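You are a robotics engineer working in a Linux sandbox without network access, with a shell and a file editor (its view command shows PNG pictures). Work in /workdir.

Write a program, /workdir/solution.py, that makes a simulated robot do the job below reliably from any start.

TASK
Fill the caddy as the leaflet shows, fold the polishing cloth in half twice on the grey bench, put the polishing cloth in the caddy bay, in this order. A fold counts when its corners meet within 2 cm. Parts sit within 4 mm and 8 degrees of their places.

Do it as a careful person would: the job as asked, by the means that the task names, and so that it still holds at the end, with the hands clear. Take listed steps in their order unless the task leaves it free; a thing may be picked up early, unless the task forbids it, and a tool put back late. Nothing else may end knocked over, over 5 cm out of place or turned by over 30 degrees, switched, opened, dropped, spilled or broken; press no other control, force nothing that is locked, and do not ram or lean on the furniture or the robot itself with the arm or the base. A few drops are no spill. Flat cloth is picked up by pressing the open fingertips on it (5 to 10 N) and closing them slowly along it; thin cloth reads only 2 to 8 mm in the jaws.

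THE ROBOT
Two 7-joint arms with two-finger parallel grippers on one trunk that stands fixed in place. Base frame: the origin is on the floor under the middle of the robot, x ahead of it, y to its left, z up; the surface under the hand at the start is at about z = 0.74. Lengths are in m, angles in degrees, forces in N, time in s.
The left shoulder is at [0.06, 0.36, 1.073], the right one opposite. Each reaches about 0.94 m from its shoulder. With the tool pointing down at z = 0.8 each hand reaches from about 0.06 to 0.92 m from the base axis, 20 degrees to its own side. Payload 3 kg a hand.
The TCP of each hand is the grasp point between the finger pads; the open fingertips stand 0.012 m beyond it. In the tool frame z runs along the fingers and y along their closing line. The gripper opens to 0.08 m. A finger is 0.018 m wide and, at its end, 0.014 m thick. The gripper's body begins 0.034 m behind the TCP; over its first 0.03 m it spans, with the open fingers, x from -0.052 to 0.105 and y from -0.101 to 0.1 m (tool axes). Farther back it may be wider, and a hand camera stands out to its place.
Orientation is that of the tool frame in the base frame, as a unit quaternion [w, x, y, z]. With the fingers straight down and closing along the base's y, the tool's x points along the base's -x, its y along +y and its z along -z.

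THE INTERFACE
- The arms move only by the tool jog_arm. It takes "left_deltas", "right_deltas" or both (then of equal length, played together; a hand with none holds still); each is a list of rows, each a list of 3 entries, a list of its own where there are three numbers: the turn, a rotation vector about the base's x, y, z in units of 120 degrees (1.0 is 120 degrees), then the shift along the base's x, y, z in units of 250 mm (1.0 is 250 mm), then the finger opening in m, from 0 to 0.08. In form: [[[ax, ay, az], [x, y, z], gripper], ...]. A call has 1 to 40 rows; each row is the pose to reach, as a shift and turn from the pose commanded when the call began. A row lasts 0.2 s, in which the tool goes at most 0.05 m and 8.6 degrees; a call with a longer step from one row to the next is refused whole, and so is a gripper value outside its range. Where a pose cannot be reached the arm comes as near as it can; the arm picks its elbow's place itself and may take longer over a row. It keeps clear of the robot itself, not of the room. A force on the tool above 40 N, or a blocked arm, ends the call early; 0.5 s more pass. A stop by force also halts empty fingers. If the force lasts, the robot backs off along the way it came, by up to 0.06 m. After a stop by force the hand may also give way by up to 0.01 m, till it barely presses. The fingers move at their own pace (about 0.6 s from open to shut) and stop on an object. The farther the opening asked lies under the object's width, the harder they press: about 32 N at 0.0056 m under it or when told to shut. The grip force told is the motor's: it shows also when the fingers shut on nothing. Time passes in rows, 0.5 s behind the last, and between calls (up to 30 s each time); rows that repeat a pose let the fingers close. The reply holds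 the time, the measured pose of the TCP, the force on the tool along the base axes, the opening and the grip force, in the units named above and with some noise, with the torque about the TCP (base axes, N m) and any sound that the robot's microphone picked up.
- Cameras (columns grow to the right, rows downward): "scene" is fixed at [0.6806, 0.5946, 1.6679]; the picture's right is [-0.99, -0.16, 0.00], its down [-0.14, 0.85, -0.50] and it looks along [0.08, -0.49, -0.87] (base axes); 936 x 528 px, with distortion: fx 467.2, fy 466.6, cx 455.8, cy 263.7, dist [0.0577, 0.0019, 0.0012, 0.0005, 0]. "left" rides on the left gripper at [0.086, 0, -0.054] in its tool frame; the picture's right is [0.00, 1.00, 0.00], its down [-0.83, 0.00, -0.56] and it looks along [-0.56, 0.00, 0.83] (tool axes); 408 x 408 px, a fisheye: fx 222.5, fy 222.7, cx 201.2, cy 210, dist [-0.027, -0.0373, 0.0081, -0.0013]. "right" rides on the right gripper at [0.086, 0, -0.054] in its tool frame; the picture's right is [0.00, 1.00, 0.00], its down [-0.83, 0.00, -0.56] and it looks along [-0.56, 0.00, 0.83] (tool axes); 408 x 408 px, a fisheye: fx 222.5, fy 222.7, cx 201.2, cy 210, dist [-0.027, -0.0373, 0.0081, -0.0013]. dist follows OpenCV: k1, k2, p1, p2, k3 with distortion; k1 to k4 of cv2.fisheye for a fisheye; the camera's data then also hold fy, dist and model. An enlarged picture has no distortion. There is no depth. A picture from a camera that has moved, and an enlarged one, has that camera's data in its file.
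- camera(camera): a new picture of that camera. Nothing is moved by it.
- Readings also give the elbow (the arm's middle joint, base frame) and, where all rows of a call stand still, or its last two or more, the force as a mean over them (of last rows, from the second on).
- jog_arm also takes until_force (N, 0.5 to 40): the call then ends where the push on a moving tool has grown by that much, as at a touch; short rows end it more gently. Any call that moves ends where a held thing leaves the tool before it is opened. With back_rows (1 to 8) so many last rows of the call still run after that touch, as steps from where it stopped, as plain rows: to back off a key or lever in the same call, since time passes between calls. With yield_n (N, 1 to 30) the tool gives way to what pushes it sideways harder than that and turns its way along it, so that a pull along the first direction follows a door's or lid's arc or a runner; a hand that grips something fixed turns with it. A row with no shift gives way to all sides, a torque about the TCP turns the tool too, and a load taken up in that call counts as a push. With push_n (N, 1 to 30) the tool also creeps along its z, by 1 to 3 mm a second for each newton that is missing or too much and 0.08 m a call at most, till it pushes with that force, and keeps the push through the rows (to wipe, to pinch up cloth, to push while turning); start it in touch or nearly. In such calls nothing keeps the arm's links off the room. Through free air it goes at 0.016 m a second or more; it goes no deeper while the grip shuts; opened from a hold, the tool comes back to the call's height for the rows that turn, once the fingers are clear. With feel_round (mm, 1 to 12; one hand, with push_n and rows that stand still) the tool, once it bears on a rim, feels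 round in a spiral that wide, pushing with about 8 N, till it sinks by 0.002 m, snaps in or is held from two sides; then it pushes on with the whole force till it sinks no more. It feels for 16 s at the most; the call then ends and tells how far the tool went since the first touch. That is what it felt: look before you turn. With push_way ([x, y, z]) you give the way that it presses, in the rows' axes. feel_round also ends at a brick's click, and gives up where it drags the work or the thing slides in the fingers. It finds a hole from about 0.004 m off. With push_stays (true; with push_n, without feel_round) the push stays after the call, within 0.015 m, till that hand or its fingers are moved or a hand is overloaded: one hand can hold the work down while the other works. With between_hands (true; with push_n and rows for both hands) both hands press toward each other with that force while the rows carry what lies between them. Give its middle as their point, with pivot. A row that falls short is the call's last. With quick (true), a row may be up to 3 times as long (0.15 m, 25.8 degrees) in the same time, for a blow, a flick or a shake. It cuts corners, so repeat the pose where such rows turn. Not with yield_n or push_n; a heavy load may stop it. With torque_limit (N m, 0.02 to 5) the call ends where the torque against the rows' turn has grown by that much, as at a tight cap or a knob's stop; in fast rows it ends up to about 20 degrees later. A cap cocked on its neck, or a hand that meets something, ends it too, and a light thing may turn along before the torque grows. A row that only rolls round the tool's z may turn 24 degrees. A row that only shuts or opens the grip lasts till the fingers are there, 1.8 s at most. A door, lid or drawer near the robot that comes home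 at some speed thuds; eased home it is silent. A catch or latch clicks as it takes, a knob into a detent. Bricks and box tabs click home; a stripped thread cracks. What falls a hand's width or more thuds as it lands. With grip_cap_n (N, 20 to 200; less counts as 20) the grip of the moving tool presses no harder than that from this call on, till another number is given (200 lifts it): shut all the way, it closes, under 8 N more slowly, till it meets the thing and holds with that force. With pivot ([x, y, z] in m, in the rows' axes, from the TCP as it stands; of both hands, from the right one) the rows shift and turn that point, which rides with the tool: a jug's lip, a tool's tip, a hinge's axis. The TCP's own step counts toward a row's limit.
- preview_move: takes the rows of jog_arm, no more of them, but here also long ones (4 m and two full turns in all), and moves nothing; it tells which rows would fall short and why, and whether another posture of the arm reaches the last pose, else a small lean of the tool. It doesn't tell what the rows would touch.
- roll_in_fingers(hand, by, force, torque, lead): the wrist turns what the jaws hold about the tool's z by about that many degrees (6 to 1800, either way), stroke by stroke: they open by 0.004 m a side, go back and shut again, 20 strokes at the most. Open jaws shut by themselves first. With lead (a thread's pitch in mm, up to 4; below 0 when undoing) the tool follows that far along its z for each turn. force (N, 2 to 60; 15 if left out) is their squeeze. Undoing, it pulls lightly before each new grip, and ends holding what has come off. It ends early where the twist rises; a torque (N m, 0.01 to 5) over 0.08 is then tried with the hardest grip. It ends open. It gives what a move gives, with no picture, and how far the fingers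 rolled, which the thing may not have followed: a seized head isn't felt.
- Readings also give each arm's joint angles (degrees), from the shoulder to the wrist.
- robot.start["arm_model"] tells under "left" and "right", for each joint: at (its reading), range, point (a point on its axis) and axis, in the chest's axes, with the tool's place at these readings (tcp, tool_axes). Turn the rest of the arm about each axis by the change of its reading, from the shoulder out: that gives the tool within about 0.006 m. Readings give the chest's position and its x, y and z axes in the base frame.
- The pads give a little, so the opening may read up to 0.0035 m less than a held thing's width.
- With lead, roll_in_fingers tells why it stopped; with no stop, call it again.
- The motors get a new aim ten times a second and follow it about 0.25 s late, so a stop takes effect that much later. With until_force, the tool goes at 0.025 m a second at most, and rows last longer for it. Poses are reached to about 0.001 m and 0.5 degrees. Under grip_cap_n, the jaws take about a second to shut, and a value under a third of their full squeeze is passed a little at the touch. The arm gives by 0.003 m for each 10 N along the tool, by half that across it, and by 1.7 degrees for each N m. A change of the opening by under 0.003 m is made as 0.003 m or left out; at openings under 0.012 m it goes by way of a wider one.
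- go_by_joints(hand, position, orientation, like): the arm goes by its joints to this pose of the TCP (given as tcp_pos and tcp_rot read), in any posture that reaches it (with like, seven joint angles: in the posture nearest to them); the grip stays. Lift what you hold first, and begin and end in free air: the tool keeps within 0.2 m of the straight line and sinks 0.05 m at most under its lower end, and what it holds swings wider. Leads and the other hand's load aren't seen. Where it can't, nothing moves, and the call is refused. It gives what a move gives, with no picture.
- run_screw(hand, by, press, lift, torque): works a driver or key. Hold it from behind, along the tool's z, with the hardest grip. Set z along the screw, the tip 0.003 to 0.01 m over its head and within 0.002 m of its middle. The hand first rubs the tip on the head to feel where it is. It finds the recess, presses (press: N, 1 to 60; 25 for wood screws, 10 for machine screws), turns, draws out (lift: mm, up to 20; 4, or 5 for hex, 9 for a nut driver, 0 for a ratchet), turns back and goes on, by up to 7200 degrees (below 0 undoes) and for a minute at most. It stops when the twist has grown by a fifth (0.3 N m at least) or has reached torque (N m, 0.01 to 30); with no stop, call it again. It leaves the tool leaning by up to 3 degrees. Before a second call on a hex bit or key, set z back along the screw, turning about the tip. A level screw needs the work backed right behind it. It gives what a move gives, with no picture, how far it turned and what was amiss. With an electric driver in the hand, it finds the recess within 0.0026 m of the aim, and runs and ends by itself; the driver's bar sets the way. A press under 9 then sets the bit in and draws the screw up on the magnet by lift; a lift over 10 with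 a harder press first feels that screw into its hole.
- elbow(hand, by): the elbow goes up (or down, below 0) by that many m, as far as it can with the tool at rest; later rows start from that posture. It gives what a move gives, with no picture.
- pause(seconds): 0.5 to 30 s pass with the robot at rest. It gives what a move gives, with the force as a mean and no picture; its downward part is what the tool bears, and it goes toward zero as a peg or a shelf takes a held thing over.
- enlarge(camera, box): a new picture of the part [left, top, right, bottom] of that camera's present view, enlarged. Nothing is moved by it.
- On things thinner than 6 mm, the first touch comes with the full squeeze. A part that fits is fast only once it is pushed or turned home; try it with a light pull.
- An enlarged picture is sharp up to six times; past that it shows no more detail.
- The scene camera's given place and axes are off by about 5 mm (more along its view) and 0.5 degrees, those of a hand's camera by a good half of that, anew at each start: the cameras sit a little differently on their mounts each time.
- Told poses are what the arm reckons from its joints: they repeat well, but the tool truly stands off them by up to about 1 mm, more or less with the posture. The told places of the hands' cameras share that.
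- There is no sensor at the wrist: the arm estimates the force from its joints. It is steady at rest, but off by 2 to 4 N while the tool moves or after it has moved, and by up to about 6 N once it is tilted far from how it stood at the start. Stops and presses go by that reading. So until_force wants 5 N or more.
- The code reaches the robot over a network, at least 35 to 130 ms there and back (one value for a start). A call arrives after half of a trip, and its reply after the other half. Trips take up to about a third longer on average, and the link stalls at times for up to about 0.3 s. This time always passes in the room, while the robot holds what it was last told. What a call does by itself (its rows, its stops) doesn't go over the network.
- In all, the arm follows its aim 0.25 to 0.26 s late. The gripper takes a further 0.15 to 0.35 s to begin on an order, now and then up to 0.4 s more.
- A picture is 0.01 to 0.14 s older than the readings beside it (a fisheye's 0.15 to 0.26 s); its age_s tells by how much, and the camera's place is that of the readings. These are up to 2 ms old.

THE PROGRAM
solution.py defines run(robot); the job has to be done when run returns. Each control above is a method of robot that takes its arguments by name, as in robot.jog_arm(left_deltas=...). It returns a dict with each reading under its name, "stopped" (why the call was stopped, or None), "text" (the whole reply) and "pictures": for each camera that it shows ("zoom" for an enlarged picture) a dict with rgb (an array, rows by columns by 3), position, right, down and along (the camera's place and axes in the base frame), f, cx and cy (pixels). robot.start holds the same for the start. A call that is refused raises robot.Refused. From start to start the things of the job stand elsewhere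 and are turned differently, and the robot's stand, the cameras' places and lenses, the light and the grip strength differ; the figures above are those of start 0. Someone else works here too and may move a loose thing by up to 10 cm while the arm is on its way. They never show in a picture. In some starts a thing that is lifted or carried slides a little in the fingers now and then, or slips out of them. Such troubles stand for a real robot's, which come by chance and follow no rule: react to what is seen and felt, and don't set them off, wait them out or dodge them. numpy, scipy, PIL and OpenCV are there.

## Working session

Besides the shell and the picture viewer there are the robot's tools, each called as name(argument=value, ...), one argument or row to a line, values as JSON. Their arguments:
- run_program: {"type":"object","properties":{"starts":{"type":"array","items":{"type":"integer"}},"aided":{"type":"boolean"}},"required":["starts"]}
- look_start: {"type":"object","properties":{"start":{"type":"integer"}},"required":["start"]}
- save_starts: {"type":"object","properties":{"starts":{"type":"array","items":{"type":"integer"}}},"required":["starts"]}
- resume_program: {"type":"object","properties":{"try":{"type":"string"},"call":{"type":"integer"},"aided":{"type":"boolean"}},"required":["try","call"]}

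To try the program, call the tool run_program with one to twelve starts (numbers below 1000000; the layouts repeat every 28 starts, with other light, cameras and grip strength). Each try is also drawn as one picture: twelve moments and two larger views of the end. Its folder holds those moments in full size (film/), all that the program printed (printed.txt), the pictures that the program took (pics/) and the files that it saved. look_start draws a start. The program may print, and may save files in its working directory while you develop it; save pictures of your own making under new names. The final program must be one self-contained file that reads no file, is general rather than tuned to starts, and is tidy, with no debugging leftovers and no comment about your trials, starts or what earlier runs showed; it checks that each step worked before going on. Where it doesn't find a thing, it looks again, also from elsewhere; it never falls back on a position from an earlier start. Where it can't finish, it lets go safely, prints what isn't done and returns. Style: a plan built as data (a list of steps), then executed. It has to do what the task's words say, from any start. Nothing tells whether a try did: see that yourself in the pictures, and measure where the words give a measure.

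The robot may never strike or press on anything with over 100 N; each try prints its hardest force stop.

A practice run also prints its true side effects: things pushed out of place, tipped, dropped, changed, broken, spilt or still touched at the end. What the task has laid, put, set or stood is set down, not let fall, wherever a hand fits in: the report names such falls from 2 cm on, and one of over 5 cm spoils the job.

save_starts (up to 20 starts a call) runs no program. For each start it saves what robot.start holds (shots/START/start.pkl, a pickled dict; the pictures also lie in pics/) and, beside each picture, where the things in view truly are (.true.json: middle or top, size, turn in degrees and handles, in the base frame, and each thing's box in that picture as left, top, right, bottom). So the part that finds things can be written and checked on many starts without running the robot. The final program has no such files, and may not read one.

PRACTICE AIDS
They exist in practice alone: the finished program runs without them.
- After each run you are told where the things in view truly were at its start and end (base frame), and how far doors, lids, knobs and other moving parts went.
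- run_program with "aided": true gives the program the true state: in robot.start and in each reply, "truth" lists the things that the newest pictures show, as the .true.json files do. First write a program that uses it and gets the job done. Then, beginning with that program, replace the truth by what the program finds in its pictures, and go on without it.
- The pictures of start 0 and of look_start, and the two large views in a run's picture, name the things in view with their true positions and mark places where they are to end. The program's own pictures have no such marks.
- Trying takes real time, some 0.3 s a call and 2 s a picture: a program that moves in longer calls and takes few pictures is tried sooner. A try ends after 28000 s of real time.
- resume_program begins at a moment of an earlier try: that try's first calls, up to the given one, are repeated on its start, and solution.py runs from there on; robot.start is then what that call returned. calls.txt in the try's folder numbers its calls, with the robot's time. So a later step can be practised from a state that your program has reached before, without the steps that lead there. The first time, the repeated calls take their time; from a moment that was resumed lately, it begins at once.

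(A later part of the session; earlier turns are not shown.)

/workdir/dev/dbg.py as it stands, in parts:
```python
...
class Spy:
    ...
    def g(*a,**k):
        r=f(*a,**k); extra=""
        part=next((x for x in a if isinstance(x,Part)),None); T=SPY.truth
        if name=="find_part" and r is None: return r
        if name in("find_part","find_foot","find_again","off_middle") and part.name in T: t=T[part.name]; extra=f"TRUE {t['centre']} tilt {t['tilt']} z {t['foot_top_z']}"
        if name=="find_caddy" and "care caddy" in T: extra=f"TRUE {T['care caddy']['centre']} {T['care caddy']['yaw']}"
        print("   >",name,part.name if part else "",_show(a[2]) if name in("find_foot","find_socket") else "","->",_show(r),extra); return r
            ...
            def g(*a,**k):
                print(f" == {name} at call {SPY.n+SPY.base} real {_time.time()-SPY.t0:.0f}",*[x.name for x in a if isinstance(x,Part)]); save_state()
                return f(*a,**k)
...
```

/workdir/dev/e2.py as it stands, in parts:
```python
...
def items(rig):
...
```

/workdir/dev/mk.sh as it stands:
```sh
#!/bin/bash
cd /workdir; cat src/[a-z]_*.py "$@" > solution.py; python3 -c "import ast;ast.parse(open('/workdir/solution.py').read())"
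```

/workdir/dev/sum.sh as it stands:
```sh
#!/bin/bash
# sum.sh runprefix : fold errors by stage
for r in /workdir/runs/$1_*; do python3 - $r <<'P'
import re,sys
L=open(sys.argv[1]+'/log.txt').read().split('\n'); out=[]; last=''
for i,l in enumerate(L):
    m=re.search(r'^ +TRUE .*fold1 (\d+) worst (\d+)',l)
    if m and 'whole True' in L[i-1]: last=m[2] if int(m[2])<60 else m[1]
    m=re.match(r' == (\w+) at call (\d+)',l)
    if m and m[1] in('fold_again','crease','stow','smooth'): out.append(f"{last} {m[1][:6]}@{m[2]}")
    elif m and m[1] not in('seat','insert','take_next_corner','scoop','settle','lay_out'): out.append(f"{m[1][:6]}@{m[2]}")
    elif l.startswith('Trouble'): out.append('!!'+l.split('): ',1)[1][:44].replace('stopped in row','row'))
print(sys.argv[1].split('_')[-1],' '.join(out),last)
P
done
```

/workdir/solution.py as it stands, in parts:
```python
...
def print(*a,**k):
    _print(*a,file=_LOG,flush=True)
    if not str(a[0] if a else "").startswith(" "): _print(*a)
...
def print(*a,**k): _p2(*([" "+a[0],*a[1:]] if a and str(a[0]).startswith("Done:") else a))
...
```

run_program(
  starts=[1023,127,211,1020,1017,1007],
  aided=true,
)

```text
start 1023: the program ran to its end; ended at 621 s after 360 calls; force stops 0; side effects: none; picture: runs/079_start1023/film.png
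truly, at the start (base frame, m): care caddy middle [0.854, 0.251, 0.752], turned -9.0 degrees; pocket spray middle [0.738, -0.225, 0.789], turned -90.0 degrees; swab tube middle [0.831, -0.225, 0.776], turned -90.0 degrees; dusting brush middle [0.627, -0.216, 0.781], turned -68.0 degrees; polishing cloth middle [0.739, 0.04, 0.754], its own corners [[0.771, 0.109, 0.741], [0.704, 0.051, 0.741], [0.688, -0.073, 0.741], [0.853, 0.072, 0.741]], 28% lying open; grey bench top [0.938, 0.125, 0.74], turned -90.0 degrees; caddy bay top [0.85, 0.223, 0.744], turned -9.0 degrees
truly, at the end (base frame, m): care caddy middle [0.813, 0.251, 0.752], turned -10.0 degrees; pocket spray middle [0.766, 0.359, 0.793], turned -36.0 degrees; swab tube middle [0.835, 0.347, 0.78], turned -5.0 degrees; dusting brush middle [0.897, 0.336, 0.785], turned 8.0 degrees; polishing cloth middle [0.808, 0.219, 0.748], its own corners [[0.723, 0.169, 0.745], [0.728, 0.165, 0.748], [0.728, 0.165, 0.749], [0.731, 0.165, 0.745]], 26% lying open; grey bench top [0.938, 0.125, 0.74], turned -90.0 degrees; caddy bay top [0.808, 0.223, 0.744], turned -10.0 degrees
The job is done.
es [7, 1, 5, 9] diag 8,4 fold1 7 worst 9 calls 359

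start 127: the program ran to its end; ended at 597 s after 359 calls; force stops 0; side effects: none; picture: runs/079_start127/film.png
truly, at the start (base frame, m): care caddy middle [0.854, 0.251, 0.752], turned -9.0 degrees; pocket spray middle [0.738, -0.225, 0.789], turned -90.0 degrees; swab tube middle [0.831, -0.225, 0.776], turned -90.0 degrees; dusting brush middle [0.627, -0.216, 0.781], turned -68.0 degrees; polishing cloth middle [0.739, 0.04, 0.754], its own corners [[0.771, 0.109, 0.741], [0.704, 0.051, 0.741], [0.688, -0.073, 0.741], [0.853, 0.072, 0.741]], 28% lying open; grey bench top [0.938, 0.125, 0.74], turned -90.0 degrees; caddy bay top [0.85, 0.223, 0.744], turned -9.0 degrees
truly, at the end (base frame, m): care caddy middle [0.813, 0.251, 0.752], turned -10.0 degrees; pocket spray middle [0.765, 0.359, 0.793], turned -36.0 degrees; swab tube middle [0.834, 0.347, 0.78], turned -6.0 degrees; dusting brush middle [0.896, 0.337, 0.785], turned 8.0 degrees; polishing cloth middle [0.81, 0.217, 0.748], its own corners [[0.721, 0.166, 0.747], [0.733, 0.165, 0.748], [0.73, 0.165, 0.75], [0.733, 0.165, 0.745]], 26% lying open; grey bench top [0.938, 0.125, 0.74], turned -90.0 degrees; caddy bay top [0.808, 0.224, 0.744], turned -10.0 degrees
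The job is done.
2, 4, 6, 12] diag 10,3 fold1 12 worst 12 calls 358

start 211: the program ran to its end; ended at 623 s after 357 calls; force stops 0; side effects: none; picture: runs/079_start211/film.png
truly, at the start (base frame, m): care caddy middle [0.854, 0.251, 0.752], turned -9.0 degrees; pocket spray middle [0.738, -0.225, 0.789], turned -90.0 degrees; swab tube middle [0.831, -0.225, 0.776], turned -90.0 degrees; dusting brush middle [0.627, -0.216, 0.781], turned -68.0 degrees; polishing cloth middle [0.739, 0.04, 0.754], its own corners [[0.771, 0.109, 0.741], [0.704, 0.051, 0.741], [0.688, -0.073, 0.741], [0.853, 0.072, 0.741]], 28% lying open; grey bench top [0.938, 0.125, 0.74], turned -90.0 degrees; caddy bay top [0.85, 0.223, 0.744], turned -9.0 degrees
truly, at the end (base frame, m): care caddy middle [0.813, 0.251, 0.752], turned -10.0 degrees; pocket spray middle [0.765, 0.359, 0.793], turned -36.0 degrees; swab tube middle [0.836, 0.347, 0.78], turned -4.0 degrees; dusting brush middle [0.897, 0.336, 0.785], turned 6.0 degrees; polishing cloth middle [0.808, 0.218, 0.748], its own corners [[0.719, 0.171, 0.747], [0.727, 0.169, 0.748], [0.726, 0.169, 0.75], [0.726, 0.17, 0.745]], 26% lying open; grey bench top [0.938, 0.125, 0.74], turned -90.0 degrees; caddy bay top [0.809, 0.224, 0.744], turned -10.0 degrees
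The job is done.
es [8, 2, 5, 7] diag 8,3 fold1 7 worst 8 calls 356

start 1020: the program ran to its end; ended at 532 s after 313 calls; force stops 0; side effects: none; picture: runs/079_start1020/film.png
truly, at the start (base frame, m): care caddy middle [0.586, 0.401, 0.752], turned -89.0 degrees; pocket spray middle [0.588, -0.225, 0.789], turned -90.0 degrees; swab tube middle [0.684, -0.216, 0.776], turned -70.0 degrees; dusting brush middle [0.479, -0.218, 0.781], turned -70.0 degrees; polishing cloth middle [0.591, 0.036, 0.755], its own corners [[0.623, 0.102, 0.746], [0.56, 0.059, 0.741], [0.549, -0.083, 0.741], [0.695, 0.063, 0.741]], 25% lying open; grey bench top [0.788, 0.125, 0.74], turned -90.0 degrees; caddy bay top [0.558, 0.401, 0.744], turned -89.0 degrees; care caddy leaflet middle [0.989, 0.118, 0.873], turned -87.0 degrees
truly, at the end (base frame, m): care caddy middle [0.586, 0.401, 0.752], turned -89.0 degrees; pocket spray middle [0.683, 0.469, 0.793], turned -3.0 degrees; swab tube middle [0.683, 0.398, 0.78], turned -45.0 degrees; dusting brush middle [0.686, 0.336, 0.785], turned -43.0 degrees; polishing cloth middle [0.556, 0.397, 0.748], its own corners [[0.481, 0.33, 0.747], [0.485, 0.334, 0.748], [0.488, 0.334, 0.75], [0.487, 0.33, 0.745]], 27% lying open; grey bench top [0.788, 0.125, 0.74], turned -90.0 degrees; caddy bay top [0.558, 0.401, 0.744], turned -89.0 degrees
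The job is done.
es [6, 4, 6, 6] diag 9,5 fold1 6 worst 9 calls 312

start 1017: the program ran to its end; ended at 543 s after 325 calls; force stops 0; side effects: none; picture: runs/079_start1017/film.png
truly, at the start (base frame, m): care caddy middle [0.688, 0.345, 0.752], turned -90.0 degrees; pocket spray middle [0.688, -0.275, 0.789], turned -90.0 degrees; swab tube middle [0.759, -0.255, 0.776], turned -79.0 degrees; dusting brush middle [0.578, -0.277, 0.781], turned -114.0 degrees; polishing cloth middle [0.691, -0.014, 0.755], its own corners [[0.723, 0.052, 0.746], [0.66, 0.009, 0.741], [0.649, -0.133, 0.741], [0.795, 0.013, 0.741]], 25% lying open; grey bench top [0.888, 0.075, 0.74], turned -90.0 degrees; caddy bay top [0.66, 0.345, 0.744], turned -90.0 degrees
truly, at the end (base frame, m): care caddy middle [0.688, 0.345, 0.752], turned -90.0 degrees; pocket spray middle [0.786, 0.412, 0.793], turned -22.0 degrees; swab tube middle [0.785, 0.341, 0.78], turned -68.0 degrees; dusting brush middle [0.787, 0.277, 0.785], turned -90.0 degrees; polishing cloth middle [0.655, 0.347, 0.75], its own corners [[0.582, 0.28, 0.746], [0.582, 0.281, 0.748], [0.585, 0.283, 0.754], [0.586, 0.283, 0.745]], 26% lying open; grey bench top [0.888, 0.075, 0.74], turned -90.0 degrees; caddy bay top [0.66, 0.345, 0.744], turned -90.0 degrees
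The job is done.
es [2, 7, 9, 5] diag 9,5 fold1 7 worst 9 calls 324

start 1007: the program ran to its end; ended at 526 s after 316 calls; force stops 0; side effects: none; picture: runs/079_start1007/film.png
truly, at the start (base frame, m): care caddy middle [0.588, 0.345, 0.752], turned -90.0 degrees; pocket spray middle [0.588, -0.275, 0.789], turned -90.0 degrees; swab tube middle [0.689, -0.261, 0.776], turned -64.0 degrees; dusting brush middle [0.48, -0.265, 0.781], turned -94.0 degrees; polishing cloth middle [0.591, -0.014, 0.755], its own corners [[0.623, 0.052, 0.746], [0.56, 0.008, 0.741], [0.549, -0.133, 0.741], [0.695, 0.013, 0.741]], 25% lying open; grey bench top [0.788, 0.075, 0.74], turned -90.0 degrees; caddy bay top [0.56, 0.345, 0.744], turned -90.0 degrees
truly, at the end (base frame, m): care caddy middle [0.588, 0.345, 0.752], turned -90.0 degrees; pocket spray middle [0.685, 0.411, 0.793], turned -12.0 degrees; swab tube middle [0.686, 0.342, 0.78], turned -42.0 degrees; dusting brush middle [0.687, 0.276, 0.785], turned -56.0 degrees; polishing cloth middle [0.557, 0.34, 0.748], its own corners [[0.484, 0.27, 0.747], [0.488, 0.276, 0.749], [0.49, 0.278, 0.755], [0.489, 0.272, 0.746]], 26% lying open; grey bench top [0.788, 0.075, 0.74], turned -90.0 degrees; caddy bay top [0.56, 0.345, 0.744], turned -90.0 degrees
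The job is done.
[7, 7, 11, 5] diag 13,5 fold1 7 worst 13 calls 315
```

```bash
cd /workdir; dev/sum.sh 079; for r in runs/079_*; do echo $r $(grep -o "find_socket \w*" $r/log.txt | cut -c13-13 | tr -d '\n') $(grep off_middle $r/log.txt | grep -o "> 0\.[0-9]*" | cut -c3-); done
```

```text
start1007 spread@150 take_u@153 peel@153 square@182 fold_o@193 10 fold_a@213 12 crease@254 12 stow@261 16 smooth@302 13
start1017 spread@151 take_u@154 slide@154 take_u@163 peel@163 square@192 fold_o@203 9 fold_a@223 7 crease@263 7 stow@270 14 smooth@311 9
start1020 spread@149 take_u@151 peel@151 square@180 fold_o@191 6 fold_a@212 9 crease@251 9 stow@258 8 smooth@299 9
start1023 draw_c@139 spread@170 take_u@172 slide@172 take_u@183 peel@183 square@212 fold_o@225 13 fold_a@246 13 crease@286 13 stow@293 9 smooth@346 9
start127 draw_c@141 spread@170 take_u@172 slide@172 take_u@183 peel@183 square@212 fold_o@225 12 fold_a@245 12 crease@285 12 stow@292 12 smooth@345 12
start211 draw_c@139 spread@168 take_u@170 slide@170 take_u@181 peel@181 square@210 fold_o@223 9 fold_a@243 9 crease@283 9 stow@290 8 smooth@343 8
runs/079_start1007 psd 0.0006 0.0014 0.0009 0.0036 0.0004 0.0006
runs/079_start1017 psd 0.0010 0.0006 0.0011 0.0016 0.0008 0.0018
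runs/079_start1020 psd 0.0013 0.0007 0.0004 0.0005 0.0011 0.0012
runs/079_start1023 pssd 0.0001 0.0009 0.0003 0.0014 0.0000 0.0000
runs/079_start127 pssd 0.0007 0.0010 0.0001 0.0025 0.0000 0.0000
runs/079_start211 pssd 0.0004 0.0008 0.0004 0.0011 0.0012 0.0000
```

```bash
cd /workdir; dev/mk.sh; rm -rf src_080; cp -r src src_080; cp solution.py solution_080.py; awk 'length>120' solution.py | wc -l; python3 -m pyflakes solution.py 2>&1 | head; python3 -c "print([(s,s%28) for s in range(1024,1036)])"
```

```text
0
python3.13: No module named pyflakes
[(1024, 16), (1025, 17), (1026, 18), (1027, 19), (1028, 20), (1029, 21), (1030, 22), (1031, 23), (1032, 24), (1033, 25), (1034, 26), (1035, 27)]
```

run_program(
  starts=[1024,1025,1026,1027,1028,1029,1030,1031,1032,1033,1034,1035],
)

```text
start 1024: the program ran to its end; ended at 537 s after 318 calls; force stops 0; side effects: none; picture: runs/080_start1024/film.png
truly, at the start (base frame, m): care caddy middle [0.636, 0.345, 0.752], turned -90.0 degrees; pocket spray middle [0.638, -0.275, 0.789], turned -90.0 degrees; swab tube middle [0.717, -0.259, 0.776], turned -77.0 degrees; dusting brush middle [0.532, -0.287, 0.781], turned -70.0 degrees; polishing cloth middle [0.641, -0.014, 0.755], its own corners [[0.673, 0.052, 0.746], [0.61, 0.009, 0.741], [0.599, -0.133, 0.741], [0.745, 0.013, 0.741]], 25% lying open; grey bench top [0.838, 0.075, 0.74], turned -90.0 degrees; caddy bay top [0.608, 0.345, 0.744], turned -90.0 degrees
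truly, at the end (base frame, m): care caddy middle [0.636, 0.345, 0.752], turned -90.0 degrees; pocket spray middle [0.734, 0.411, 0.793], turned -11.0 degrees; swab tube middle [0.734, 0.34, 0.78], turned -60.0 degrees; dusting brush middle [0.735, 0.277, 0.785], turned -39.0 degrees; polishing cloth middle [0.608, 0.342, 0.748], its own corners [[0.529, 0.281, 0.747], [0.533, 0.28, 0.748], [0.539, 0.277, 0.749], [0.532, 0.288, 0.745]], 26% lying open; grey bench top [0.838, 0.075, 0.74], turned -90.0 degrees; caddy bay top [0.608, 0.345, 0.744], turned -90.0 degrees
Done: measure the bench's edge and the hand cameras
Done: stand the pocket spray in its socket
Done: stand the swab tube in its socket
Done: stand the dusting brush in its socket
Done: spread the cloth out
Done: fold the cloth in half
Done: fold the cloth in half again
Done: press the fold flat
Done: lay the cloth in the bay
Done: see that the cloth lies within the bay
Done: press its corners flat
The job is done.

start 1025: the program ran to its end; ended at 592 s after 347 calls; force stops 0; side effects: none; picture: runs/080_start1025/film.png
truly, at the start (base frame, m): care caddy middle [0.539, 0.359, 0.752], turned -89.0 degrees; pocket spray middle [0.538, -0.225, 0.789], turned -90.0 degrees; swab tube middle [0.63, -0.202, 0.776], turned -96.0 degrees; dusting brush middle [0.442, -0.206, 0.781], turned -87.0 degrees; polishing cloth middle [0.541, 0.036, 0.755], its own corners [[0.573, 0.102, 0.746], [0.51, 0.058, 0.741], [0.499, -0.083, 0.741], [0.645, 0.063, 0.741]], 25% lying open; grey bench top [0.738, 0.125, 0.74], turned -90.0 degrees; caddy bay top [0.511, 0.359, 0.744], turned -89.0 degrees; care caddy leaflet middle [0.939, 0.046, 0.873], turned -87.0 degrees
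truly, at the end (base frame, m): care caddy middle [0.539, 0.359, 0.752], turned -89.0 degrees; pocket spray middle [0.636, 0.427, 0.793], turned -5.0 degrees; swab tube middle [0.637, 0.358, 0.78], turned -66.0 degrees; dusting brush middle [0.639, 0.293, 0.785], turned -48.0 degrees; polishing cloth middle [0.51, 0.353, 0.748], its own corners [[0.433, 0.286, 0.747], [0.437, 0.29, 0.748], [0.442, 0.287, 0.751], [0.437, 0.292, 0.745]], 27% lying open; grey bench top [0.738, 0.125, 0.74], turned -90.0 degrees; caddy bay top [0.511, 0.359, 0.744], turned -89.0 degrees
Done: measure the bench's edge and the hand cameras
Trouble (stand the pocket spray in its socket): stopped in row 3 (left hand): the held thing left the tool; the commanded pose is now the measured one
Done: stand the pocket spray in its socket
Done: stand the swab tube in its socket
Done: stand the dusting brush in its socket
Done: spread the cloth out
Done: fold the cloth in half
Done: fold the cloth in half again
Done: press the fold flat
Done: lay the cloth in the bay
Done: see that the cloth lies within the bay
Done: press its corners flat
The job is done.

start 1026: the program ran to its end; ended at 579 s after 331 calls; force stops 0; side effects: none; picture: runs/080_start1026/film.png
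truly, at the start (base frame, m): care caddy middle [0.69, 0.423, 0.752], turned -89.0 degrees; pocket spray middle [0.688, -0.225, 0.789], turned -90.0 degrees; swab tube middle [0.796, -0.206, 0.776], turned -109.0 degrees; dusting brush middle [0.603, -0.226, 0.781], turned -97.0 degrees; polishing cloth middle [0.691, 0.036, 0.755], its own corners [[0.723, 0.102, 0.746], [0.66, 0.059, 0.741], [0.649, -0.083, 0.741], [0.795, 0.063, 0.741]], 25% lying open; grey bench top [0.888, 0.125, 0.74], turned -90.0 degrees; caddy bay top [0.662, 0.423, 0.744], turned -89.0 degrees
truly, at the end (base frame, m): care caddy middle [0.69, 0.423, 0.752], turned -89.0 degrees; pocket spray middle [0.787, 0.491, 0.793], turned -22.0 degrees; swab tube middle [0.788, 0.421, 0.78], turned -98.0 degrees; dusting brush middle [0.79, 0.359, 0.785], turned -75.0 degrees; polishing cloth middle [0.66, 0.419, 0.747], its own corners [[0.586, 0.352, 0.747], [0.587, 0.355, 0.749], [0.593, 0.352, 0.751], [0.589, 0.354, 0.745]], 27% lying open; grey bench top [0.888, 0.125, 0.74], turned -90.0 degrees; caddy bay top [0.662, 0.423, 0.744], turned -89.0 degrees
Done: measure the bench's edge and the hand cameras
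Done: stand the pocket spray in its socket
Done: stand the swab tube in its socket
Done: stand the dusting brush in its socket
Done: spread the cloth out
Done: fold the cloth in half
Done: fold the cloth in half again
Done: press the fold flat
Done: lay the cloth in the bay
Done: see that the cloth lies within the bay
Done: press its corners flat
The job is done.

start 1027: the program ran to its end; ended at 597 s after 342 calls; force stops 0; side effects: none; picture: runs/080_start1027/film.png
truly, at the start (base frame, m): care caddy middle [0.718, 0.419, 0.752], turned 163.0 degrees; pocket spray middle [0.588, -0.275, 0.789], turned -90.0 degrees; swab tube middle [0.683, -0.256, 0.776], turned -64.0 degrees; dusting brush middle [0.496, -0.27, 0.781], turned -83.0 degrees; polishing cloth middle [0.591, -0.014, 0.755], its own corners [[0.623, 0.052, 0.746], [0.56, 0.009, 0.741], [0.549, -0.133, 0.741], [0.695, 0.013, 0.741]], 25% lying open; grey bench top [0.788, 0.075, 0.74], turned -90.0 degrees; caddy bay top [0.726, 0.446, 0.744], turned 163.0 degrees
truly, at the end (base frame, m): care caddy middle [0.718, 0.419, 0.752], turned 163.0 degrees; pocket spray middle [0.753, 0.305, 0.793], turned -20.0 degrees; swab tube middle [0.686, 0.326, 0.78], turned 36.0 degrees; dusting brush middle [0.625, 0.345, 0.785], turned -12.0 degrees; polishing cloth middle [0.724, 0.447, 0.748], its own corners [[0.683, 0.538, 0.747], [0.681, 0.534, 0.748], [0.681, 0.531, 0.75], [0.686, 0.535, 0.745]], 26% lying open; grey bench top [0.788, 0.075, 0.74], turned -90.0 degrees; caddy bay top [0.726, 0.446, 0.744], turned 163.0 degrees
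Done: measure the bench's edge and the hand cameras
Done: stand the pocket spray in its socket
Done: stand the swab tube in its socket
Done: stand the dusting brush in its socket
Done: spread the cloth out
Done: fold the cloth in half
Done: fold the cloth in half again
Done: press the fold flat
Done: lay the cloth in the bay
Done: see that the cloth lies within the bay
Done: press its corners flat
The job is done.

start 1028: the program ran to its end; ended at 540 s after 322 calls; force stops 0; side effects: none; picture: runs/080_start1028/film.png
truly, at the start (base frame, m): care caddy middle [0.639, 0.388, 0.752], turned -90.0 degrees; pocket spray middle [0.638, -0.225, 0.789], turned -90.0 degrees; swab tube middle [0.721, -0.203, 0.776], turned -64.0 degrees; dusting brush middle [0.533, -0.23, 0.781], turned -108.0 degrees; polishing cloth middle [0.641, 0.036, 0.755], its own corners [[0.673, 0.102, 0.746], [0.61, 0.059, 0.741], [0.599, -0.083, 0.741], [0.745, 0.063, 0.741]], 25% lying open; grey bench top [0.838, 0.125, 0.74], turned -90.0 degrees; caddy bay top [0.611, 0.388, 0.744], turned -90.0 degrees
truly, at the end (base frame, m): care caddy middle [0.642, 0.388, 0.752], turned -89.0 degrees; pocket spray middle [0.739, 0.456, 0.793], turned -17.0 degrees; swab tube middle [0.741, 0.387, 0.78], turned -48.0 degrees; dusting brush middle [0.742, 0.322, 0.785], turned -78.0 degrees; polishing cloth middle [0.612, 0.385, 0.749], its own corners [[0.538, 0.318, 0.746], [0.545, 0.315, 0.746], [0.547, 0.315, 0.748], [0.54, 0.329, 0.745]], 26% lying open; grey bench top [0.838, 0.125, 0.74], turned -90.0 degrees; caddy bay top [0.614, 0.388, 0.744], turned -89.0 degrees
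Done: measure the bench's edge and the hand cameras
Done: stand the pocket spray in its socket
Done: stand the swab tube in its socket
Done: stand the dusting brush in its socket
Done: spread the cloth out
Done: fold the cloth in half
Done: fold the cloth in half again
Done: press the fold flat
Done: lay the cloth in the bay
Done: see that the cloth lies within the bay
Done: press its corners flat
The job is done.

start 1029: the program ran to its end; ended at 553 s after 321 calls; force stops 0; side effects: none; picture: runs/080_start1029/film.png
truly, at the start (base frame, m): care caddy middle [0.584, 0.366, 0.752], turned -90.0 degrees; pocket spray middle [0.588, -0.275, 0.789], turned -90.0 degrees; swab tube middle [0.703, -0.274, 0.776], turned -81.0 degrees; dusting brush middle [0.469, -0.255, 0.781], turned -69.0 degrees; polishing cloth middle [0.591, -0.014, 0.755], its own corners [[0.623, 0.052, 0.746], [0.56, 0.009, 0.741], [0.549, -0.133, 0.741], [0.695, 0.013, 0.741]], 25% lying open; grey bench top [0.788, 0.075, 0.74], turned -90.0 degrees; caddy bay top [0.556, 0.366, 0.744], turned -90.0 degrees
truly, at the end (base frame, m): care caddy middle [0.584, 0.366, 0.752], turned -90.0 degrees; pocket spray middle [0.683, 0.432, 0.793], turned -6.0 degrees; swab tube middle [0.682, 0.363, 0.78], turned -55.0 degrees; dusting brush middle [0.683, 0.298, 0.785], turned -18.0 degrees; polishing cloth middle [0.555, 0.363, 0.748], its own corners [[0.477, 0.301, 0.747], [0.478, 0.302, 0.748], [0.483, 0.301, 0.75], [0.482, 0.305, 0.745]], 26% lying open; grey bench top [0.788, 0.075, 0.74], turned -90.0 degrees; caddy bay top [0.556, 0.366, 0.744], turned -90.0 degrees
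Done: measure the bench's edge and the hand cameras
Done: stand the pocket spray in its socket
Done: stand the swab tube in its socket
Done: stand the dusting brush in its socket
Done: spread the cloth out
Done: fold the cloth in half
Done: fold the cloth in half again
Done: press the fold flat
Done: lay the cloth in the bay
Done: see that the cloth lies within the bay
Done: press its corners flat
The job is done.

start 1030: the program ran to its end; ended at 573 s after 328 calls; force stops 0; side effects: none; picture: runs/080_start1030/film.png
truly, at the start (base frame, m): care caddy middle [0.601, 0.253, 0.752], turned 5.0 degrees; pocket spray middle [0.488, -0.275, 0.789], turned -90.0 degrees; swab tube middle [0.578, -0.275, 0.776], turned -90.0 degrees; dusting brush middle [0.399, -0.246, 0.781], turned -101.0 degrees; polishing cloth middle [0.491, -0.014, 0.755], its own corners [[0.523, 0.052, 0.746], [0.46, 0.008, 0.741], [0.449, -0.133, 0.741], [0.595, 0.013, 0.741]], 25% lying open; grey bench top [0.688, 0.075, 0.74], turned -90.0 degrees; caddy bay top [0.604, 0.225, 0.744], turned 5.0 degrees; care caddy leaflet middle [0.893, 0.155, 0.873], turned -81.0 degrees
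truly, at the end (base frame, m): care caddy middle [0.601, 0.253, 0.752], turned 5.0 degrees; pocket spray middle [0.527, 0.344, 0.793], turned -3.0 degrees; swab tube middle [0.595, 0.351, 0.78], turned -31.0 degrees; dusting brush middle [0.661, 0.356, 0.785], turned -34.0 degrees; polishing cloth middle [0.6, 0.221, 0.748], its own corners [[0.534, 0.154, 0.745], [0.534, 0.147, 0.745], [0.537, 0.144, 0.75], [0.533, 0.16, 0.745]], 27% lying open; grey bench top [0.688, 0.075, 0.74], turned -90.0 degrees; caddy bay top [0.604, 0.225, 0.744], turned 5.0 degrees; care caddy leaflet middle [0.893, 0.155, 0.873], turned -81.0 degrees
Done: measure the bench's edge and the hand cameras
Done: stand the pocket spray in its socket
Done: stand the swab tube in its socket
Done: stand the dusting brush in its socket
Done: spread the cloth out
Done: fold the cloth in half
Done: fold the cloth in half again
Done: press the fold flat
Done: lay the cloth in the bay
Done: see that the cloth lies within the bay
Done: press its corners flat
The job is done.

start 1031: the program ran to its end; ended at 563 s after 327 calls; force stops 0; side effects: none; picture: runs/080_start1031/film.png
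truly, at the start (base frame, m): care caddy middle [0.688, 0.395, 0.752], turned -90.0 degrees; pocket spray middle [0.688, -0.225, 0.789], turned -90.0 degrees; swab tube middle [0.775, -0.208, 0.776], turned -85.0 degrees; dusting brush middle [0.602, -0.247, 0.781], turned -95.0 degrees; polishing cloth middle [0.691, 0.036, 0.755], its own corners [[0.723, 0.102, 0.746], [0.66, 0.058, 0.741], [0.649, -0.083, 0.741], [0.795, 0.063, 0.741]], 25% lying open; grey bench top [0.888, 0.125, 0.74], turned -90.0 degrees; caddy bay top [0.66, 0.395, 0.744], turned -90.0 degrees
truly, at the end (base frame, m): care caddy middle [0.688, 0.395, 0.752], turned -90.0 degrees; pocket spray middle [0.785, 0.461, 0.793], turned -23.0 degrees; swab tube middle [0.785, 0.39, 0.78], turned -74.0 degrees; dusting brush middle [0.787, 0.326, 0.785], turned -67.0 degrees; polishing cloth middle [0.659, 0.392, 0.748], its own corners [[0.589, 0.325, 0.747], [0.582, 0.328, 0.747], [0.585, 0.327, 0.755], [0.592, 0.329, 0.745]], 26% lying open; grey bench top [0.888, 0.125, 0.74], turned -90.0 degrees; caddy bay top [0.66, 0.395, 0.744], turned -90.0 degrees
Done: measure the bench's edge and the hand cameras
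Done: stand the pocket spray in its socket
Done: stand the swab tube in its socket
Done: stand the dusting brush in its socket
Done: spread the cloth out
Done: fold the cloth in half
Done: fold the cloth in half again
Done: press the fold flat
Done: lay the cloth in the bay
Done: see that the cloth lies within the bay
Done: press its corners flat
The job is done.

start 1032: the program ran to its end; ended at 578 s after 331 calls; force stops 0; side effects: none; picture: runs/080_start1032/film.png
truly, at the start (base frame, m): care caddy middle [0.688, 0.395, 0.752], turned -90.0 degrees; pocket spray middle [0.688, -0.225, 0.789], turned -90.0 degrees; swab tube middle [0.769, -0.208, 0.776], turned -86.0 degrees; dusting brush middle [0.596, -0.234, 0.781], turned -68.0 degrees; polishing cloth middle [0.691, 0.036, 0.755], its own corners [[0.723, 0.102, 0.746], [0.66, 0.059, 0.741], [0.649, -0.083, 0.741], [0.795, 0.063, 0.741]], 25% lying open; grey bench top [0.888, 0.125, 0.74], turned -90.0 degrees; caddy bay top [0.66, 0.395, 0.744], turned -90.0 degrees
truly, at the end (base frame, m): care caddy middle [0.688, 0.395, 0.752], turned -90.0 degrees; pocket spray middle [0.785, 0.461, 0.793], turned -25.0 degrees; swab tube middle [0.785, 0.391, 0.78], turned -75.0 degrees; dusting brush middle [0.787, 0.328, 0.785], turned -42.0 degrees; polishing cloth middle [0.657, 0.391, 0.748], its own corners [[0.582, 0.328, 0.747], [0.578, 0.329, 0.748], [0.581, 0.327, 0.749], [0.585, 0.33, 0.745]], 27% lying open; grey bench top [0.888, 0.125, 0.74], turned -90.0 degrees; caddy bay top [0.66, 0.395, 0.744], turned -90.0 degrees
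Done: measure the bench's edge and the hand cameras
Done: stand the pocket spray in its socket
Done: stand the swab tube in its socket
Done: stand the dusting brush in its socket
Done: spread the cloth out
Done: fold the cloth in half
Done: fold the cloth in half again
Done: press the fold flat
Done: lay the cloth in the bay
Done: see that the cloth lies within the bay
Done: press its corners flat
The job is done.

start 1033: the program ran to its end; ended at 534 s after 318 calls; force stops 0; side effects: none; picture: runs/080_start1033/film.png
truly, at the start (base frame, m): care caddy middle [0.636, 0.357, 0.752], turned -90.0 degrees; pocket spray middle [0.638, -0.225, 0.789], turned -90.0 degrees; swab tube middle [0.731, -0.207, 0.776], turned -96.0 degrees; dusting brush middle [0.543, -0.22, 0.781], turned -95.0 degrees; polishing cloth middle [0.641, 0.036, 0.755], its own corners [[0.673, 0.102, 0.746], [0.61, 0.059, 0.741], [0.599, -0.083, 0.741], [0.745, 0.063, 0.741]], 25% lying open; grey bench top [0.838, 0.125, 0.74], turned -90.0 degrees; caddy bay top [0.608, 0.357, 0.744], turned -90.0 degrees
truly, at the end (base frame, m): care caddy middle [0.636, 0.357, 0.752], turned -90.0 degrees; pocket spray middle [0.734, 0.424, 0.793], turned -21.0 degrees; swab tube middle [0.733, 0.355, 0.78], turned -83.0 degrees; dusting brush middle [0.734, 0.29, 0.785], turned -72.0 degrees; polishing cloth middle [0.606, 0.356, 0.748], its own corners [[0.533, 0.29, 0.748], [0.534, 0.291, 0.749], [0.539, 0.289, 0.751], [0.538, 0.291, 0.746]], 26% lying open; grey bench top [0.838, 0.125, 0.74], turned -90.0 degrees; caddy bay top [0.608, 0.357, 0.744], turned -90.0 degrees
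Done: measure the bench's edge and the hand cameras
Done: stand the pocket spray in its socket
Done: stand the swab tube in its socket
Done: stand the dusting brush in its socket
Done: spread the cloth out
Done: fold the cloth in half
Done: fold the cloth in half again
Done: press the fold flat
Done: lay the cloth in the bay
Done: see that the cloth lies within the bay
Done: press its corners flat
The job is done.

start 1034: the program ran to its end; ended at 544 s after 313 calls; force stops 0; side effects: none; picture: runs/080_start1034/film.png
truly, at the start (base frame, m): care caddy middle [0.638, 0.345, 0.752], turned -90.0 degrees; pocket spray middle [0.638, -0.275, 0.789], turned -90.0 degrees; swab tube middle [0.73, -0.265, 0.776], turned -104.0 degrees; dusting brush middle [0.539, -0.272, 0.781], turned -85.0 degrees; polishing cloth middle [0.641, -0.014, 0.755], its own corners [[0.673, 0.052, 0.746], [0.61, 0.009, 0.741], [0.599, -0.133, 0.741], [0.745, 0.013, 0.741]], 25% lying open; grey bench top [0.838, 0.075, 0.74], turned -90.0 degrees; caddy bay top [0.61, 0.345, 0.744], turned -90.0 degrees
truly, at the end (base frame, m): care caddy middle [0.638, 0.345, 0.752], turned -90.0 degrees; pocket spray middle [0.735, 0.412, 0.793], turned -17.0 degrees; swab tube middle [0.736, 0.341, 0.78], turned -86.0 degrees; dusting brush middle [0.737, 0.277, 0.785], turned -55.0 degrees; polishing cloth middle [0.607, 0.343, 0.748], its own corners [[0.532, 0.279, 0.747], [0.527, 0.279, 0.748], [0.534, 0.278, 0.75], [0.534, 0.286, 0.745]], 26% lying open; grey bench top [0.838, 0.075, 0.74], turned -90.0 degrees; caddy bay top [0.61, 0.345, 0.744], turned -90.0 degrees
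Done: measure the bench's edge and the hand cameras
Done: stand the pocket spray in its socket
Done: stand the swab tube in its socket
Done: stand the dusting brush in its socket
Done: spread the cloth out
Done: fold the cloth in half
Done: fold the cloth in half again
Done: press the fold flat
Done: lay the cloth in the bay
Done: see that the cloth lies within the bay
Done: press its corners flat
The job is done.

start 1035: the program ran to its end; ended at 569 s after 336 calls; force stops 0; side effects: none; picture: runs/080_start1035/film.png
truly, at the start (base frame, m): care caddy middle [0.588, 0.345, 0.752], turned -90.0 degrees; pocket spray middle [0.588, -0.275, 0.789], turned -90.0 degrees; swab tube middle [0.69, -0.26, 0.776], turned -64.0 degrees; dusting brush middle [0.481, -0.265, 0.781], turned -94.0 degrees; polishing cloth middle [0.591, -0.014, 0.755], its own corners [[0.623, 0.052, 0.746], [0.56, 0.009, 0.741], [0.549, -0.133, 0.741], [0.695, 0.013, 0.741]], 25% lying open; grey bench top [0.788, 0.075, 0.74], turned -90.0 degrees; caddy bay top [0.56, 0.345, 0.744], turned -90.0 degrees; care caddy leaflet middle [0.99, 0.072, 0.873], turned -93.0 degrees
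truly, at the end (base frame, m): care caddy middle [0.588, 0.345, 0.752], turned -90.0 degrees; pocket spray middle [0.685, 0.41, 0.793], turned -8.0 degrees; swab tube middle [0.685, 0.341, 0.78], turned -42.0 degrees; dusting brush middle [0.686, 0.277, 0.785], turned -52.0 degrees; polishing cloth middle [0.557, 0.341, 0.748], its own corners [[0.484, 0.274, 0.747], [0.481, 0.276, 0.747], [0.487, 0.275, 0.75], [0.487, 0.278, 0.745]], 26% lying open; grey bench top [0.788, 0.075, 0.74], turned -90.0 degrees; caddy bay top [0.56, 0.345, 0.744], turned -90.0 degrees
Done: measure the bench's edge and the hand cameras
Done: stand the pocket spray in its socket
Done: stand the swab tube in its socket
Done: stand the dusting brush in its socket
Done: spread the cloth out
Done: fold the cloth in half
Done: fold the cloth in half again
Done: press the fold flat
Done: lay the cloth in the bay
Done: see that the cloth lies within the bay
Done: press its corners flat
The job is done.
```

```bash
cd /workdir; for r in 056 057 058 059 060 061 062 063; do [ -f "$(ls -d runs/${r}_* | head -1)/log.txt" ] && dev/sum.sh $r | grep smooth | sed 's/@[0-9]*//g' | awk -v r=$r '{printf "%s %s ", r,$1; for(i=NF-8;i<=NF;i++) printf "%s ",$i; print ""}'; done; ls runs/080_start1028; diff <(cut -d' ' -f4- runs/080_start1028/calls.txt | head -170 | uniq -c) <(cut -d' ' -f4- runs/080_start1033/calls.txt | head -170| uniq -c) | head -40
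```

```text
056 start196 6 fold_a 10 crease 10 stow 13 smooth 9 
056 start197 8 fold_a 8 crease 8 stow 7 smooth 7 
056 start211 11 fold_a 11 crease 11 stow 11 smooth 10 
056 start214 8 fold_a 8 crease 8 stow 10 smooth 7 
056 start216 5 fold_a 7 crease 7 stow 7 smooth 7 
056 start217 7 fold_a 9 crease 9 stow 9 smooth 9 
056 start218 8 fold_a 8 crease 8 stow 6 smooth 7 
056 start220 5 fold_a 11 crease 11 stow 20 smooth 14 
056 start221 9 fold_a 13 crease 13 stow 15 smooth 12 
056 start222 8 fold_a 9 crease 9 stow 10 smooth 10 
056 start223 7 fold_a 11 crease 11 stow 15 smooth 10 
059 start280 10 fold_a 8 crease 8 stow 14 smooth 12 
059 start281 11 fold_a 17 crease 17 stow 16 smooth 16 
059 start282 12 fold_a 9 crease 9 stow 9 smooth 9 
059 start283 5 fold_a 6 crease 6 stow 9 smooth 9 
059 start284 5 fold_a 7 crease 7 stow 10 smooth 8 
059 start285 6 fold_a 8 crease 8 stow 7 smooth 7 
059 start286 5 fold_a 10 crease 10 stow 9 smooth 8 
059 start293 8 fold_a 6 crease 6 stow 5 smooth 5 
059 start295 10 fold_a 10 crease 10 stow 10 smooth 10 
059 start302 9 fold_a 11 crease 11 stow 14 smooth 9 
calls.txt
film
film.png
pics
printed.txt
solution.py
13d12
<       1 go_by_joints
24d22
<       1 go_by_joints
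29c27,29
<       2 jog_arm
---
>       1 jog_arm
>       1 go_by_joints
>       1 jog_arm
54a55
>       1 go_by_joints
61,63c62
<       3 jog_arm
<       1 camera
<       3 jog_arm
---
>       5 jog_arm
82d80
<       1 elbow
84,86c82
<       3 jog_arm
<       1 enlarge
<       3 jog_arm
---
>       5 jog_arm
92c88
<       1 jog_arm
---
>       2 jog_arm
94d89
<       1 go_by_joints
97c92,96
<       5 jog_arm
---
>       6 jog_arm
>       1 enlarge
>       1 jog_arm
>       1 camera
>       1 jog_arm
```

```bash
cd /workdir; cat > /tmp/cor.py <<'P'
import re,glob,numpy as np
rows={k:[] for k in("fold1","fold2","hung","bay","end")}
for f in sorted(glob.glob('/workdir/runs/0[57][69]*/log.txt')+glob.glob('/workdir/runs/06[0-3]*/log.txt')):
    L=open(f).read().split('\n'); last=None; st={}
    if any(l.startswith('Trouble') and 'socket' not in l for l in L): continue
    for i,l in enumerate(L):
        m=re.search(r'^ +TRUE (\[\[.*?\]\])',l)
        if m and 'whole True' in L[i-1]: last=(np.array(eval(m[1]),float),np.array(eval(re.search(r'tips (\[\[.*?\]\])',L[i-1])[1]),float))
        m=re.match(r' == (\w+) at call',l)
        if m and m[1] in('fold_again','stow','smooth','scoop'): st[m[1]]=last
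    if 'smooth' not in st: continue
    for k,v in (("fold2",st['stow']),("hung",st['scoop']),("bay",st['smooth']),("end",last)):
        c,t=v; mid=t.mean(0); u=c[:,:2].mean(0)-mid; u/=np.linalg.norm(u); w=np.array([-u[1],u[0]])
        d=c[:,:2]-c[:,:2].mean(0); a=(u+w)/2**.5; b=(u-w)/2**.5
        rows[k].append(np.r_[d@a,d@b,c[:,2]-c[:,2].min()])
np.set_printoptions(suppress=True,linewidth=150)
for k,v in rows.items():
    if v: v=np.array(v); print(k,len(v),'\n mean a',v.mean(0)[:4].round(1),'b',v.mean(0)[4:8].round(1),'z',v.mean(0)[8:].round(1),'\n std  a',v.std(0)[:4].round(1),'b',v.std(0)[4:8].round(1))
print(np.array(rows['end']).round().astype(int))
P
python3 /tmp/cor.py
```

```text
fold2 27 
 mean a [ 1.5  0.  -0.6 -1. ] b [ 4.1 -1.7 -2.  -0.4] z [1.8 3.1 5.4 0. ] 
 std  a [1.3 1.6 1.9 2.4] b [2.1 2.3 1.5 1.8]
hung 27 
 mean a [ 1.5  0.1 -0.4 -1.2] b [ 4.1 -1.7 -2.  -0.4] z [1.  3.5 6.4 0. ] 
 std  a [1.2 1.6 1.8 2.4] b [2.2 2.2 1.4 1.8]
bay 27 
 mean a [ 1.2  0.1 -0.2 -1.1] b [ 4.  -0.5 -2.4 -1.1] z [1.8 3.  7.3 0. ] 
 std  a [1.5 1.7 2.  2.5] b [2.1 2.2 1.4 1.6]
end 27 
 mean a [ 1.1 -0.1  0.3 -1.3] b [ 3.9 -0.6 -2.1 -1.2] z [1.7 3.  5.5 0. ] 
 std  a [1.4 1.6 2.1 2.5] b [2.1 2.2 1.4 1.5]
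[[ 2 -1 -1 -1  5 -1 -3  0  1  3  5  0]
 [ 1 -1  1 -1  4 -1 -1 -2  2  4  5  0]
 [-1  0  1  0  7 -3 -2 -1  3  3  5  0]
 [ 1  1  0 -1  5 -2 -1 -1  2  4  5  0]
 [ 2  1  1 -3  2  0 -2 -1  2  3  5  0]
 [ 2 -1  1 -2  6 -2 -3 -1  2  3  5  0]
 [ 1 -1  0  0  2  1 -1 -2  2  4  7  0]
 [ 0  2  4 -5  3  2 -7  2  2  2  5  0]
 [ 1  2  4 -7  0  4  0 -3  2  3  4  0]
 [ 2 -1 -1 -1  6 -1 -3 -1  2  4  5  0]
 [ 2  0 -2  0  6 -3 -2  0  2  3  8  0]
 [ 3 -2 -1  1  4 -1 -3 -1  1  3 10  0]
 [-1  4  6 -9  1  1 -4  3  1  1  2  0]
 [ 0  2 -1 -1  5 -4 -1  1  2  2  3  0]
 [ 1  1  3 -5  3  3 -5 -2  1  3  4  0]
 [ 3 -4 -2  2  4  1 -2 -2  2  3  4  0]
 [ 2 -1  0 -1 -1  4  0 -3  1  2  6  0]
 [ 1  0  0 -1  4 -2 -3  1  2  4  5  0]
 [ 1 -1  1 -2  3  0 -1 -1  1  3  4  0]
 [ 0  0  2 -2  7 -4 -3  0  3  3  5  0]
 [ 1  1 -1  0  3 -2 -1 -1  2  3  9  0]
 [ 4 -2 -4  2  4  0 -2 -1  1  3  9  0]
 [ 2  1 -1 -1  2  2 -1 -2  1  3  9  0]
 [ 2 -2 -2  2  4  0 -3 -2  2  3  5  0]
 [-2  1  1  0  5 -1 -1 -4  0  3  4  0]
 [ 1 -1  0 -1  8 -4 -1 -4  2  3  5  0]
 [ 0  0  0 -1  6 -3 -2 -1  2  3  5  0]]
```

```bash
cd /workdir; cat > /tmp/cor2.py <<'P'
import re,glob,numpy as np
for f in sorted(glob.glob('/workdir/runs/0[57][69]*/log.txt')+glob.glob('/workdir/runs/06[0-3]*/log.txt')):
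    L=open(f).read().split('\n'); last=None; st={}; sc=0
    if any(l.startswith('Trouble') and 'socket' not in l for l in L): continue
    for i,l in enumerate(L):
        m=re.search(r'^ +TRUE (\[\[.*?\]\])',l)
        if m and 'whole True' in L[i-1]: last=np.array(eval(m[1]),int)
        m=re.match(r' == (\w+) at call',l)
        if m and m[1] in('fold_once','fold_again','stow','smooth','scoop'): st.setdefault(m[1],last)
    if 'smooth' not in st: continue
    c=st['fold_once']; g=lambda c,i,j: "%3d %3d"%tuple((c[i]-c[j])[:2])
    n=lambda c,i,j: int(np.linalg.norm(c[i]-c[j]))
    a,b,d=st['fold_again'],st['scoop'],st['stow']
    print(f.split('/')[-2][:13].ljust(14),'skew %3d'%(n(c,0,2)-n(c,1,3)),'| f1 0-3',g(a,0,3),' 1-2',g(a,1,2),'| turned 0-3',g(b,0,3),' 1-2',g(b,1,2),'| f2 0-3',g(d,0,3),' 1-2',g(d,1,2),' 1-0',g(d,1,0),' 2-3',g(d,2,3))
print(st['fold_once'],a,b,d)
P
python3 /tmp/cor2.py
```

```text
056_start196   skew   3 | f1 0-3  -2   3  1-2  -2   6 | turned 0-3   3   2  1-2   7   3 | f2 0-3   3   2  1-2   0   2  1-0  -8  -2  2-3  -5  -2
056_start197   skew  10 | f1 0-3  -3   5  1-2   2   7 | turned 0-3   4   3  1-2   8  -1 | f2 0-3   4   2  1-2  -1  -1  1-0  -6  -5  2-3  -1  -2
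056_start211   skew  11 | f1 0-3  -1   6  1-2   0  11 | turned 0-3   6   2  1-2  11   0 | f2 0-3   8   1  1-2  -3   0  1-0 -11   0  2-3   0   1
056_start214   skew   5 | f1 0-3  -4   2  1-2  -2   8 | turned 0-3   3   4  1-2   7   2 | f2 0-3   3   3  1-2  -3   1  1-0  -8  -2  2-3  -2   0
056_start216   skew   1 | f1 0-3  -4   2  1-2   2   4 | turned 0-3   3   4  1-2   4  -1 | f2 0-3   2   4  1-2   2   0  1-0  -3  -3  2-3  -3   1
056_start217   skew   9 | f1 0-3  -3   6  1-2   1   7 | turned 0-3   6   3  1-2   7  -1 | f2 0-3   6   2  1-2   0   0  1-0  -8  -2  2-3  -2   0
056_start218   skew  10 | f1 0-3  -3   5  1-2   0   8 | turned 0-3   5   3  1-2   9   0 | f2 0-3   5   4  1-2   2  -1  1-0  -3  -4  2-3   0   1
056_start220   skew   0 | f1 0-3  -4   1  1-2  -1   4 | turned 0-3   1   3  1-2   4   1 | f2 0-3  -1   5  1-2   6   2  1-0  -1   3  2-3  -8   6
056_start221   skew   4 | f1 0-3  -8   2  1-2   3   5 | turned 0-3   1   7  1-2   4  -1 | f2 0-3   1   7  1-2   5  -1  1-0   2   1  2-3  -2   9
056_start222   skew   9 | f1 0-3  -3   6  1-2   1   7 | turned 0-3   5   2  1-2   7   0 | f2 0-3   6   2  1-2   2   0  1-0  -6  -3  2-3  -2  -1
056_start223   skew  10 | f1 0-3  -3   4  1-2  -1   7 | turned 0-3   4   2  1-2   8   2 | f2 0-3   4   3  1-2  -1   2  1-0  -9  -3  2-3  -4  -2
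059_start280   skew   9 | f1 0-3  -2   4  1-2  -1  10 | turned 0-3   3   2  1-2  10   2 | f2 0-3   3   2  1-2   0   1  1-0  -5  -5  2-3  -2  -4
059_start281   skew   1 | f1 0-3 -11  -1  1-2   1   1 | turned 0-3  -1  11  1-2   1   0 | f2 0-3  -1   9  1-2   6   0  1-0  -2   5  2-3  -9  14
059_start282   skew  11 | f1 0-3  -6   6  1-2  -3  11 | turned 0-3   5   5  1-2  12   4 | f2 0-3   4   7  1-2  -5   3  1-0  -9  -2  2-3   0   2
059_start283   skew   1 | f1 0-3  -4   2  1-2   1   5 | turned 0-3   1   4  1-2   5  -1 | f2 0-3   2   4  1-2   5   0  1-0   2  -1  2-3  -1   3
059_start284   skew   7 | f1 0-3  -2   4  1-2   1   5 | turned 0-3   4   2  1-2   6   0 | f2 0-3   4   2  1-2   0   1  1-0  -6  -2  2-3  -2  -1
059_start285   skew   6 | f1 0-3  -3   1  1-2   1   6 | turned 0-3   1   3  1-2   6  -1 | f2 0-3   1   3  1-2   4  -2  1-0   4  -5  2-3   1   0
059_start286   skew   4 | f1 0-3  -2   4  1-2   0   5 | turned 0-3   3   2  1-2   5   1 | f2 0-3   4   3  1-2  -1   2  1-0 -10  -1  2-3  -5   0
059_start293   skew   9 | f1 0-3  -3   5  1-2   1   8 | turned 0-3   5   3  1-2   8  -1 | f2 0-3   4   3  1-2  -2  -2  1-0  -4  -4  2-3   2   1
059_start295   skew  11 | f1 0-3  -2   6  1-2   1  10 | turned 0-3   6   2  1-2  10   0 | f2 0-3   6   2  1-2  -2  -1  1-0 -10  -1  2-3  -2   2
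059_start302   skew   6 | f1 0-3  -2   4  1-2  -5   8 | turned 0-3   4   2  1-2   9   6 | f2 0-3   4   2  1-2  -1   4  1-0 -10  -2  2-3  -5  -4
079_start1007  skew   8 | f1 0-3  -2   6  1-2  -5   9 | turned 0-3   5   2  1-2   9   5 | f2 0-3   6   2  1-2   0   4  1-0  -7  -5  2-3  -1  -7
079_start1017  skew   3 | f1 0-3  -2   4  1-2  -4   8 | turned 0-3   3   2  1-2   8   5 | f2 0-3   3   1  1-2   1   3  1-0  -2  -2  2-3   0  -4
079_start1020  skew   4 | f1 0-3  -2   5  1-2   0   6 | turned 0-3   5   2  1-2   5   1 | f2 0-3   5   2  1-2   2   0  1-0  -5  -4  2-3  -2  -2
079_start1023  skew  16 | f1 0-3  -2   6  1-2   1  13 | turned 0-3   6   2  1-2  13  -1 | f2 0-3  13  -2  1-2  -4  -1  1-0 -10   0  2-3   7  -1
079_start127   skew  13 | f1 0-3  -1   7  1-2   1  12 | turned 0-3   7   1  1-2  12   0 | f2 0-3  12   0  1-2  -4  -1  1-0 -12  -1  2-3   4   0
079_start211   skew  13 | f1 0-3  -2   6  1-2   1   9 | turned 0-3   6   1  1-2   9   0 | f2 0-3   8   1  1-2  -2  -1  1-0  -9  -2  2-3   1   0
[[ 595   80  741]
 [ 585 -212  743]
 [ 871 -233  741]
 [ 884   60  741]] [[ 565   68  745]
 [ 567 -223  748]
 [ 566 -232  746]
 [ 567   62  743]] [[812  64 745]
 [522  59 747]
 [513  59 743]
 [806  63 743]] [[707  76 743]
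 [698  74 744]
 [700  75 746]
 [699  75 741]]
```

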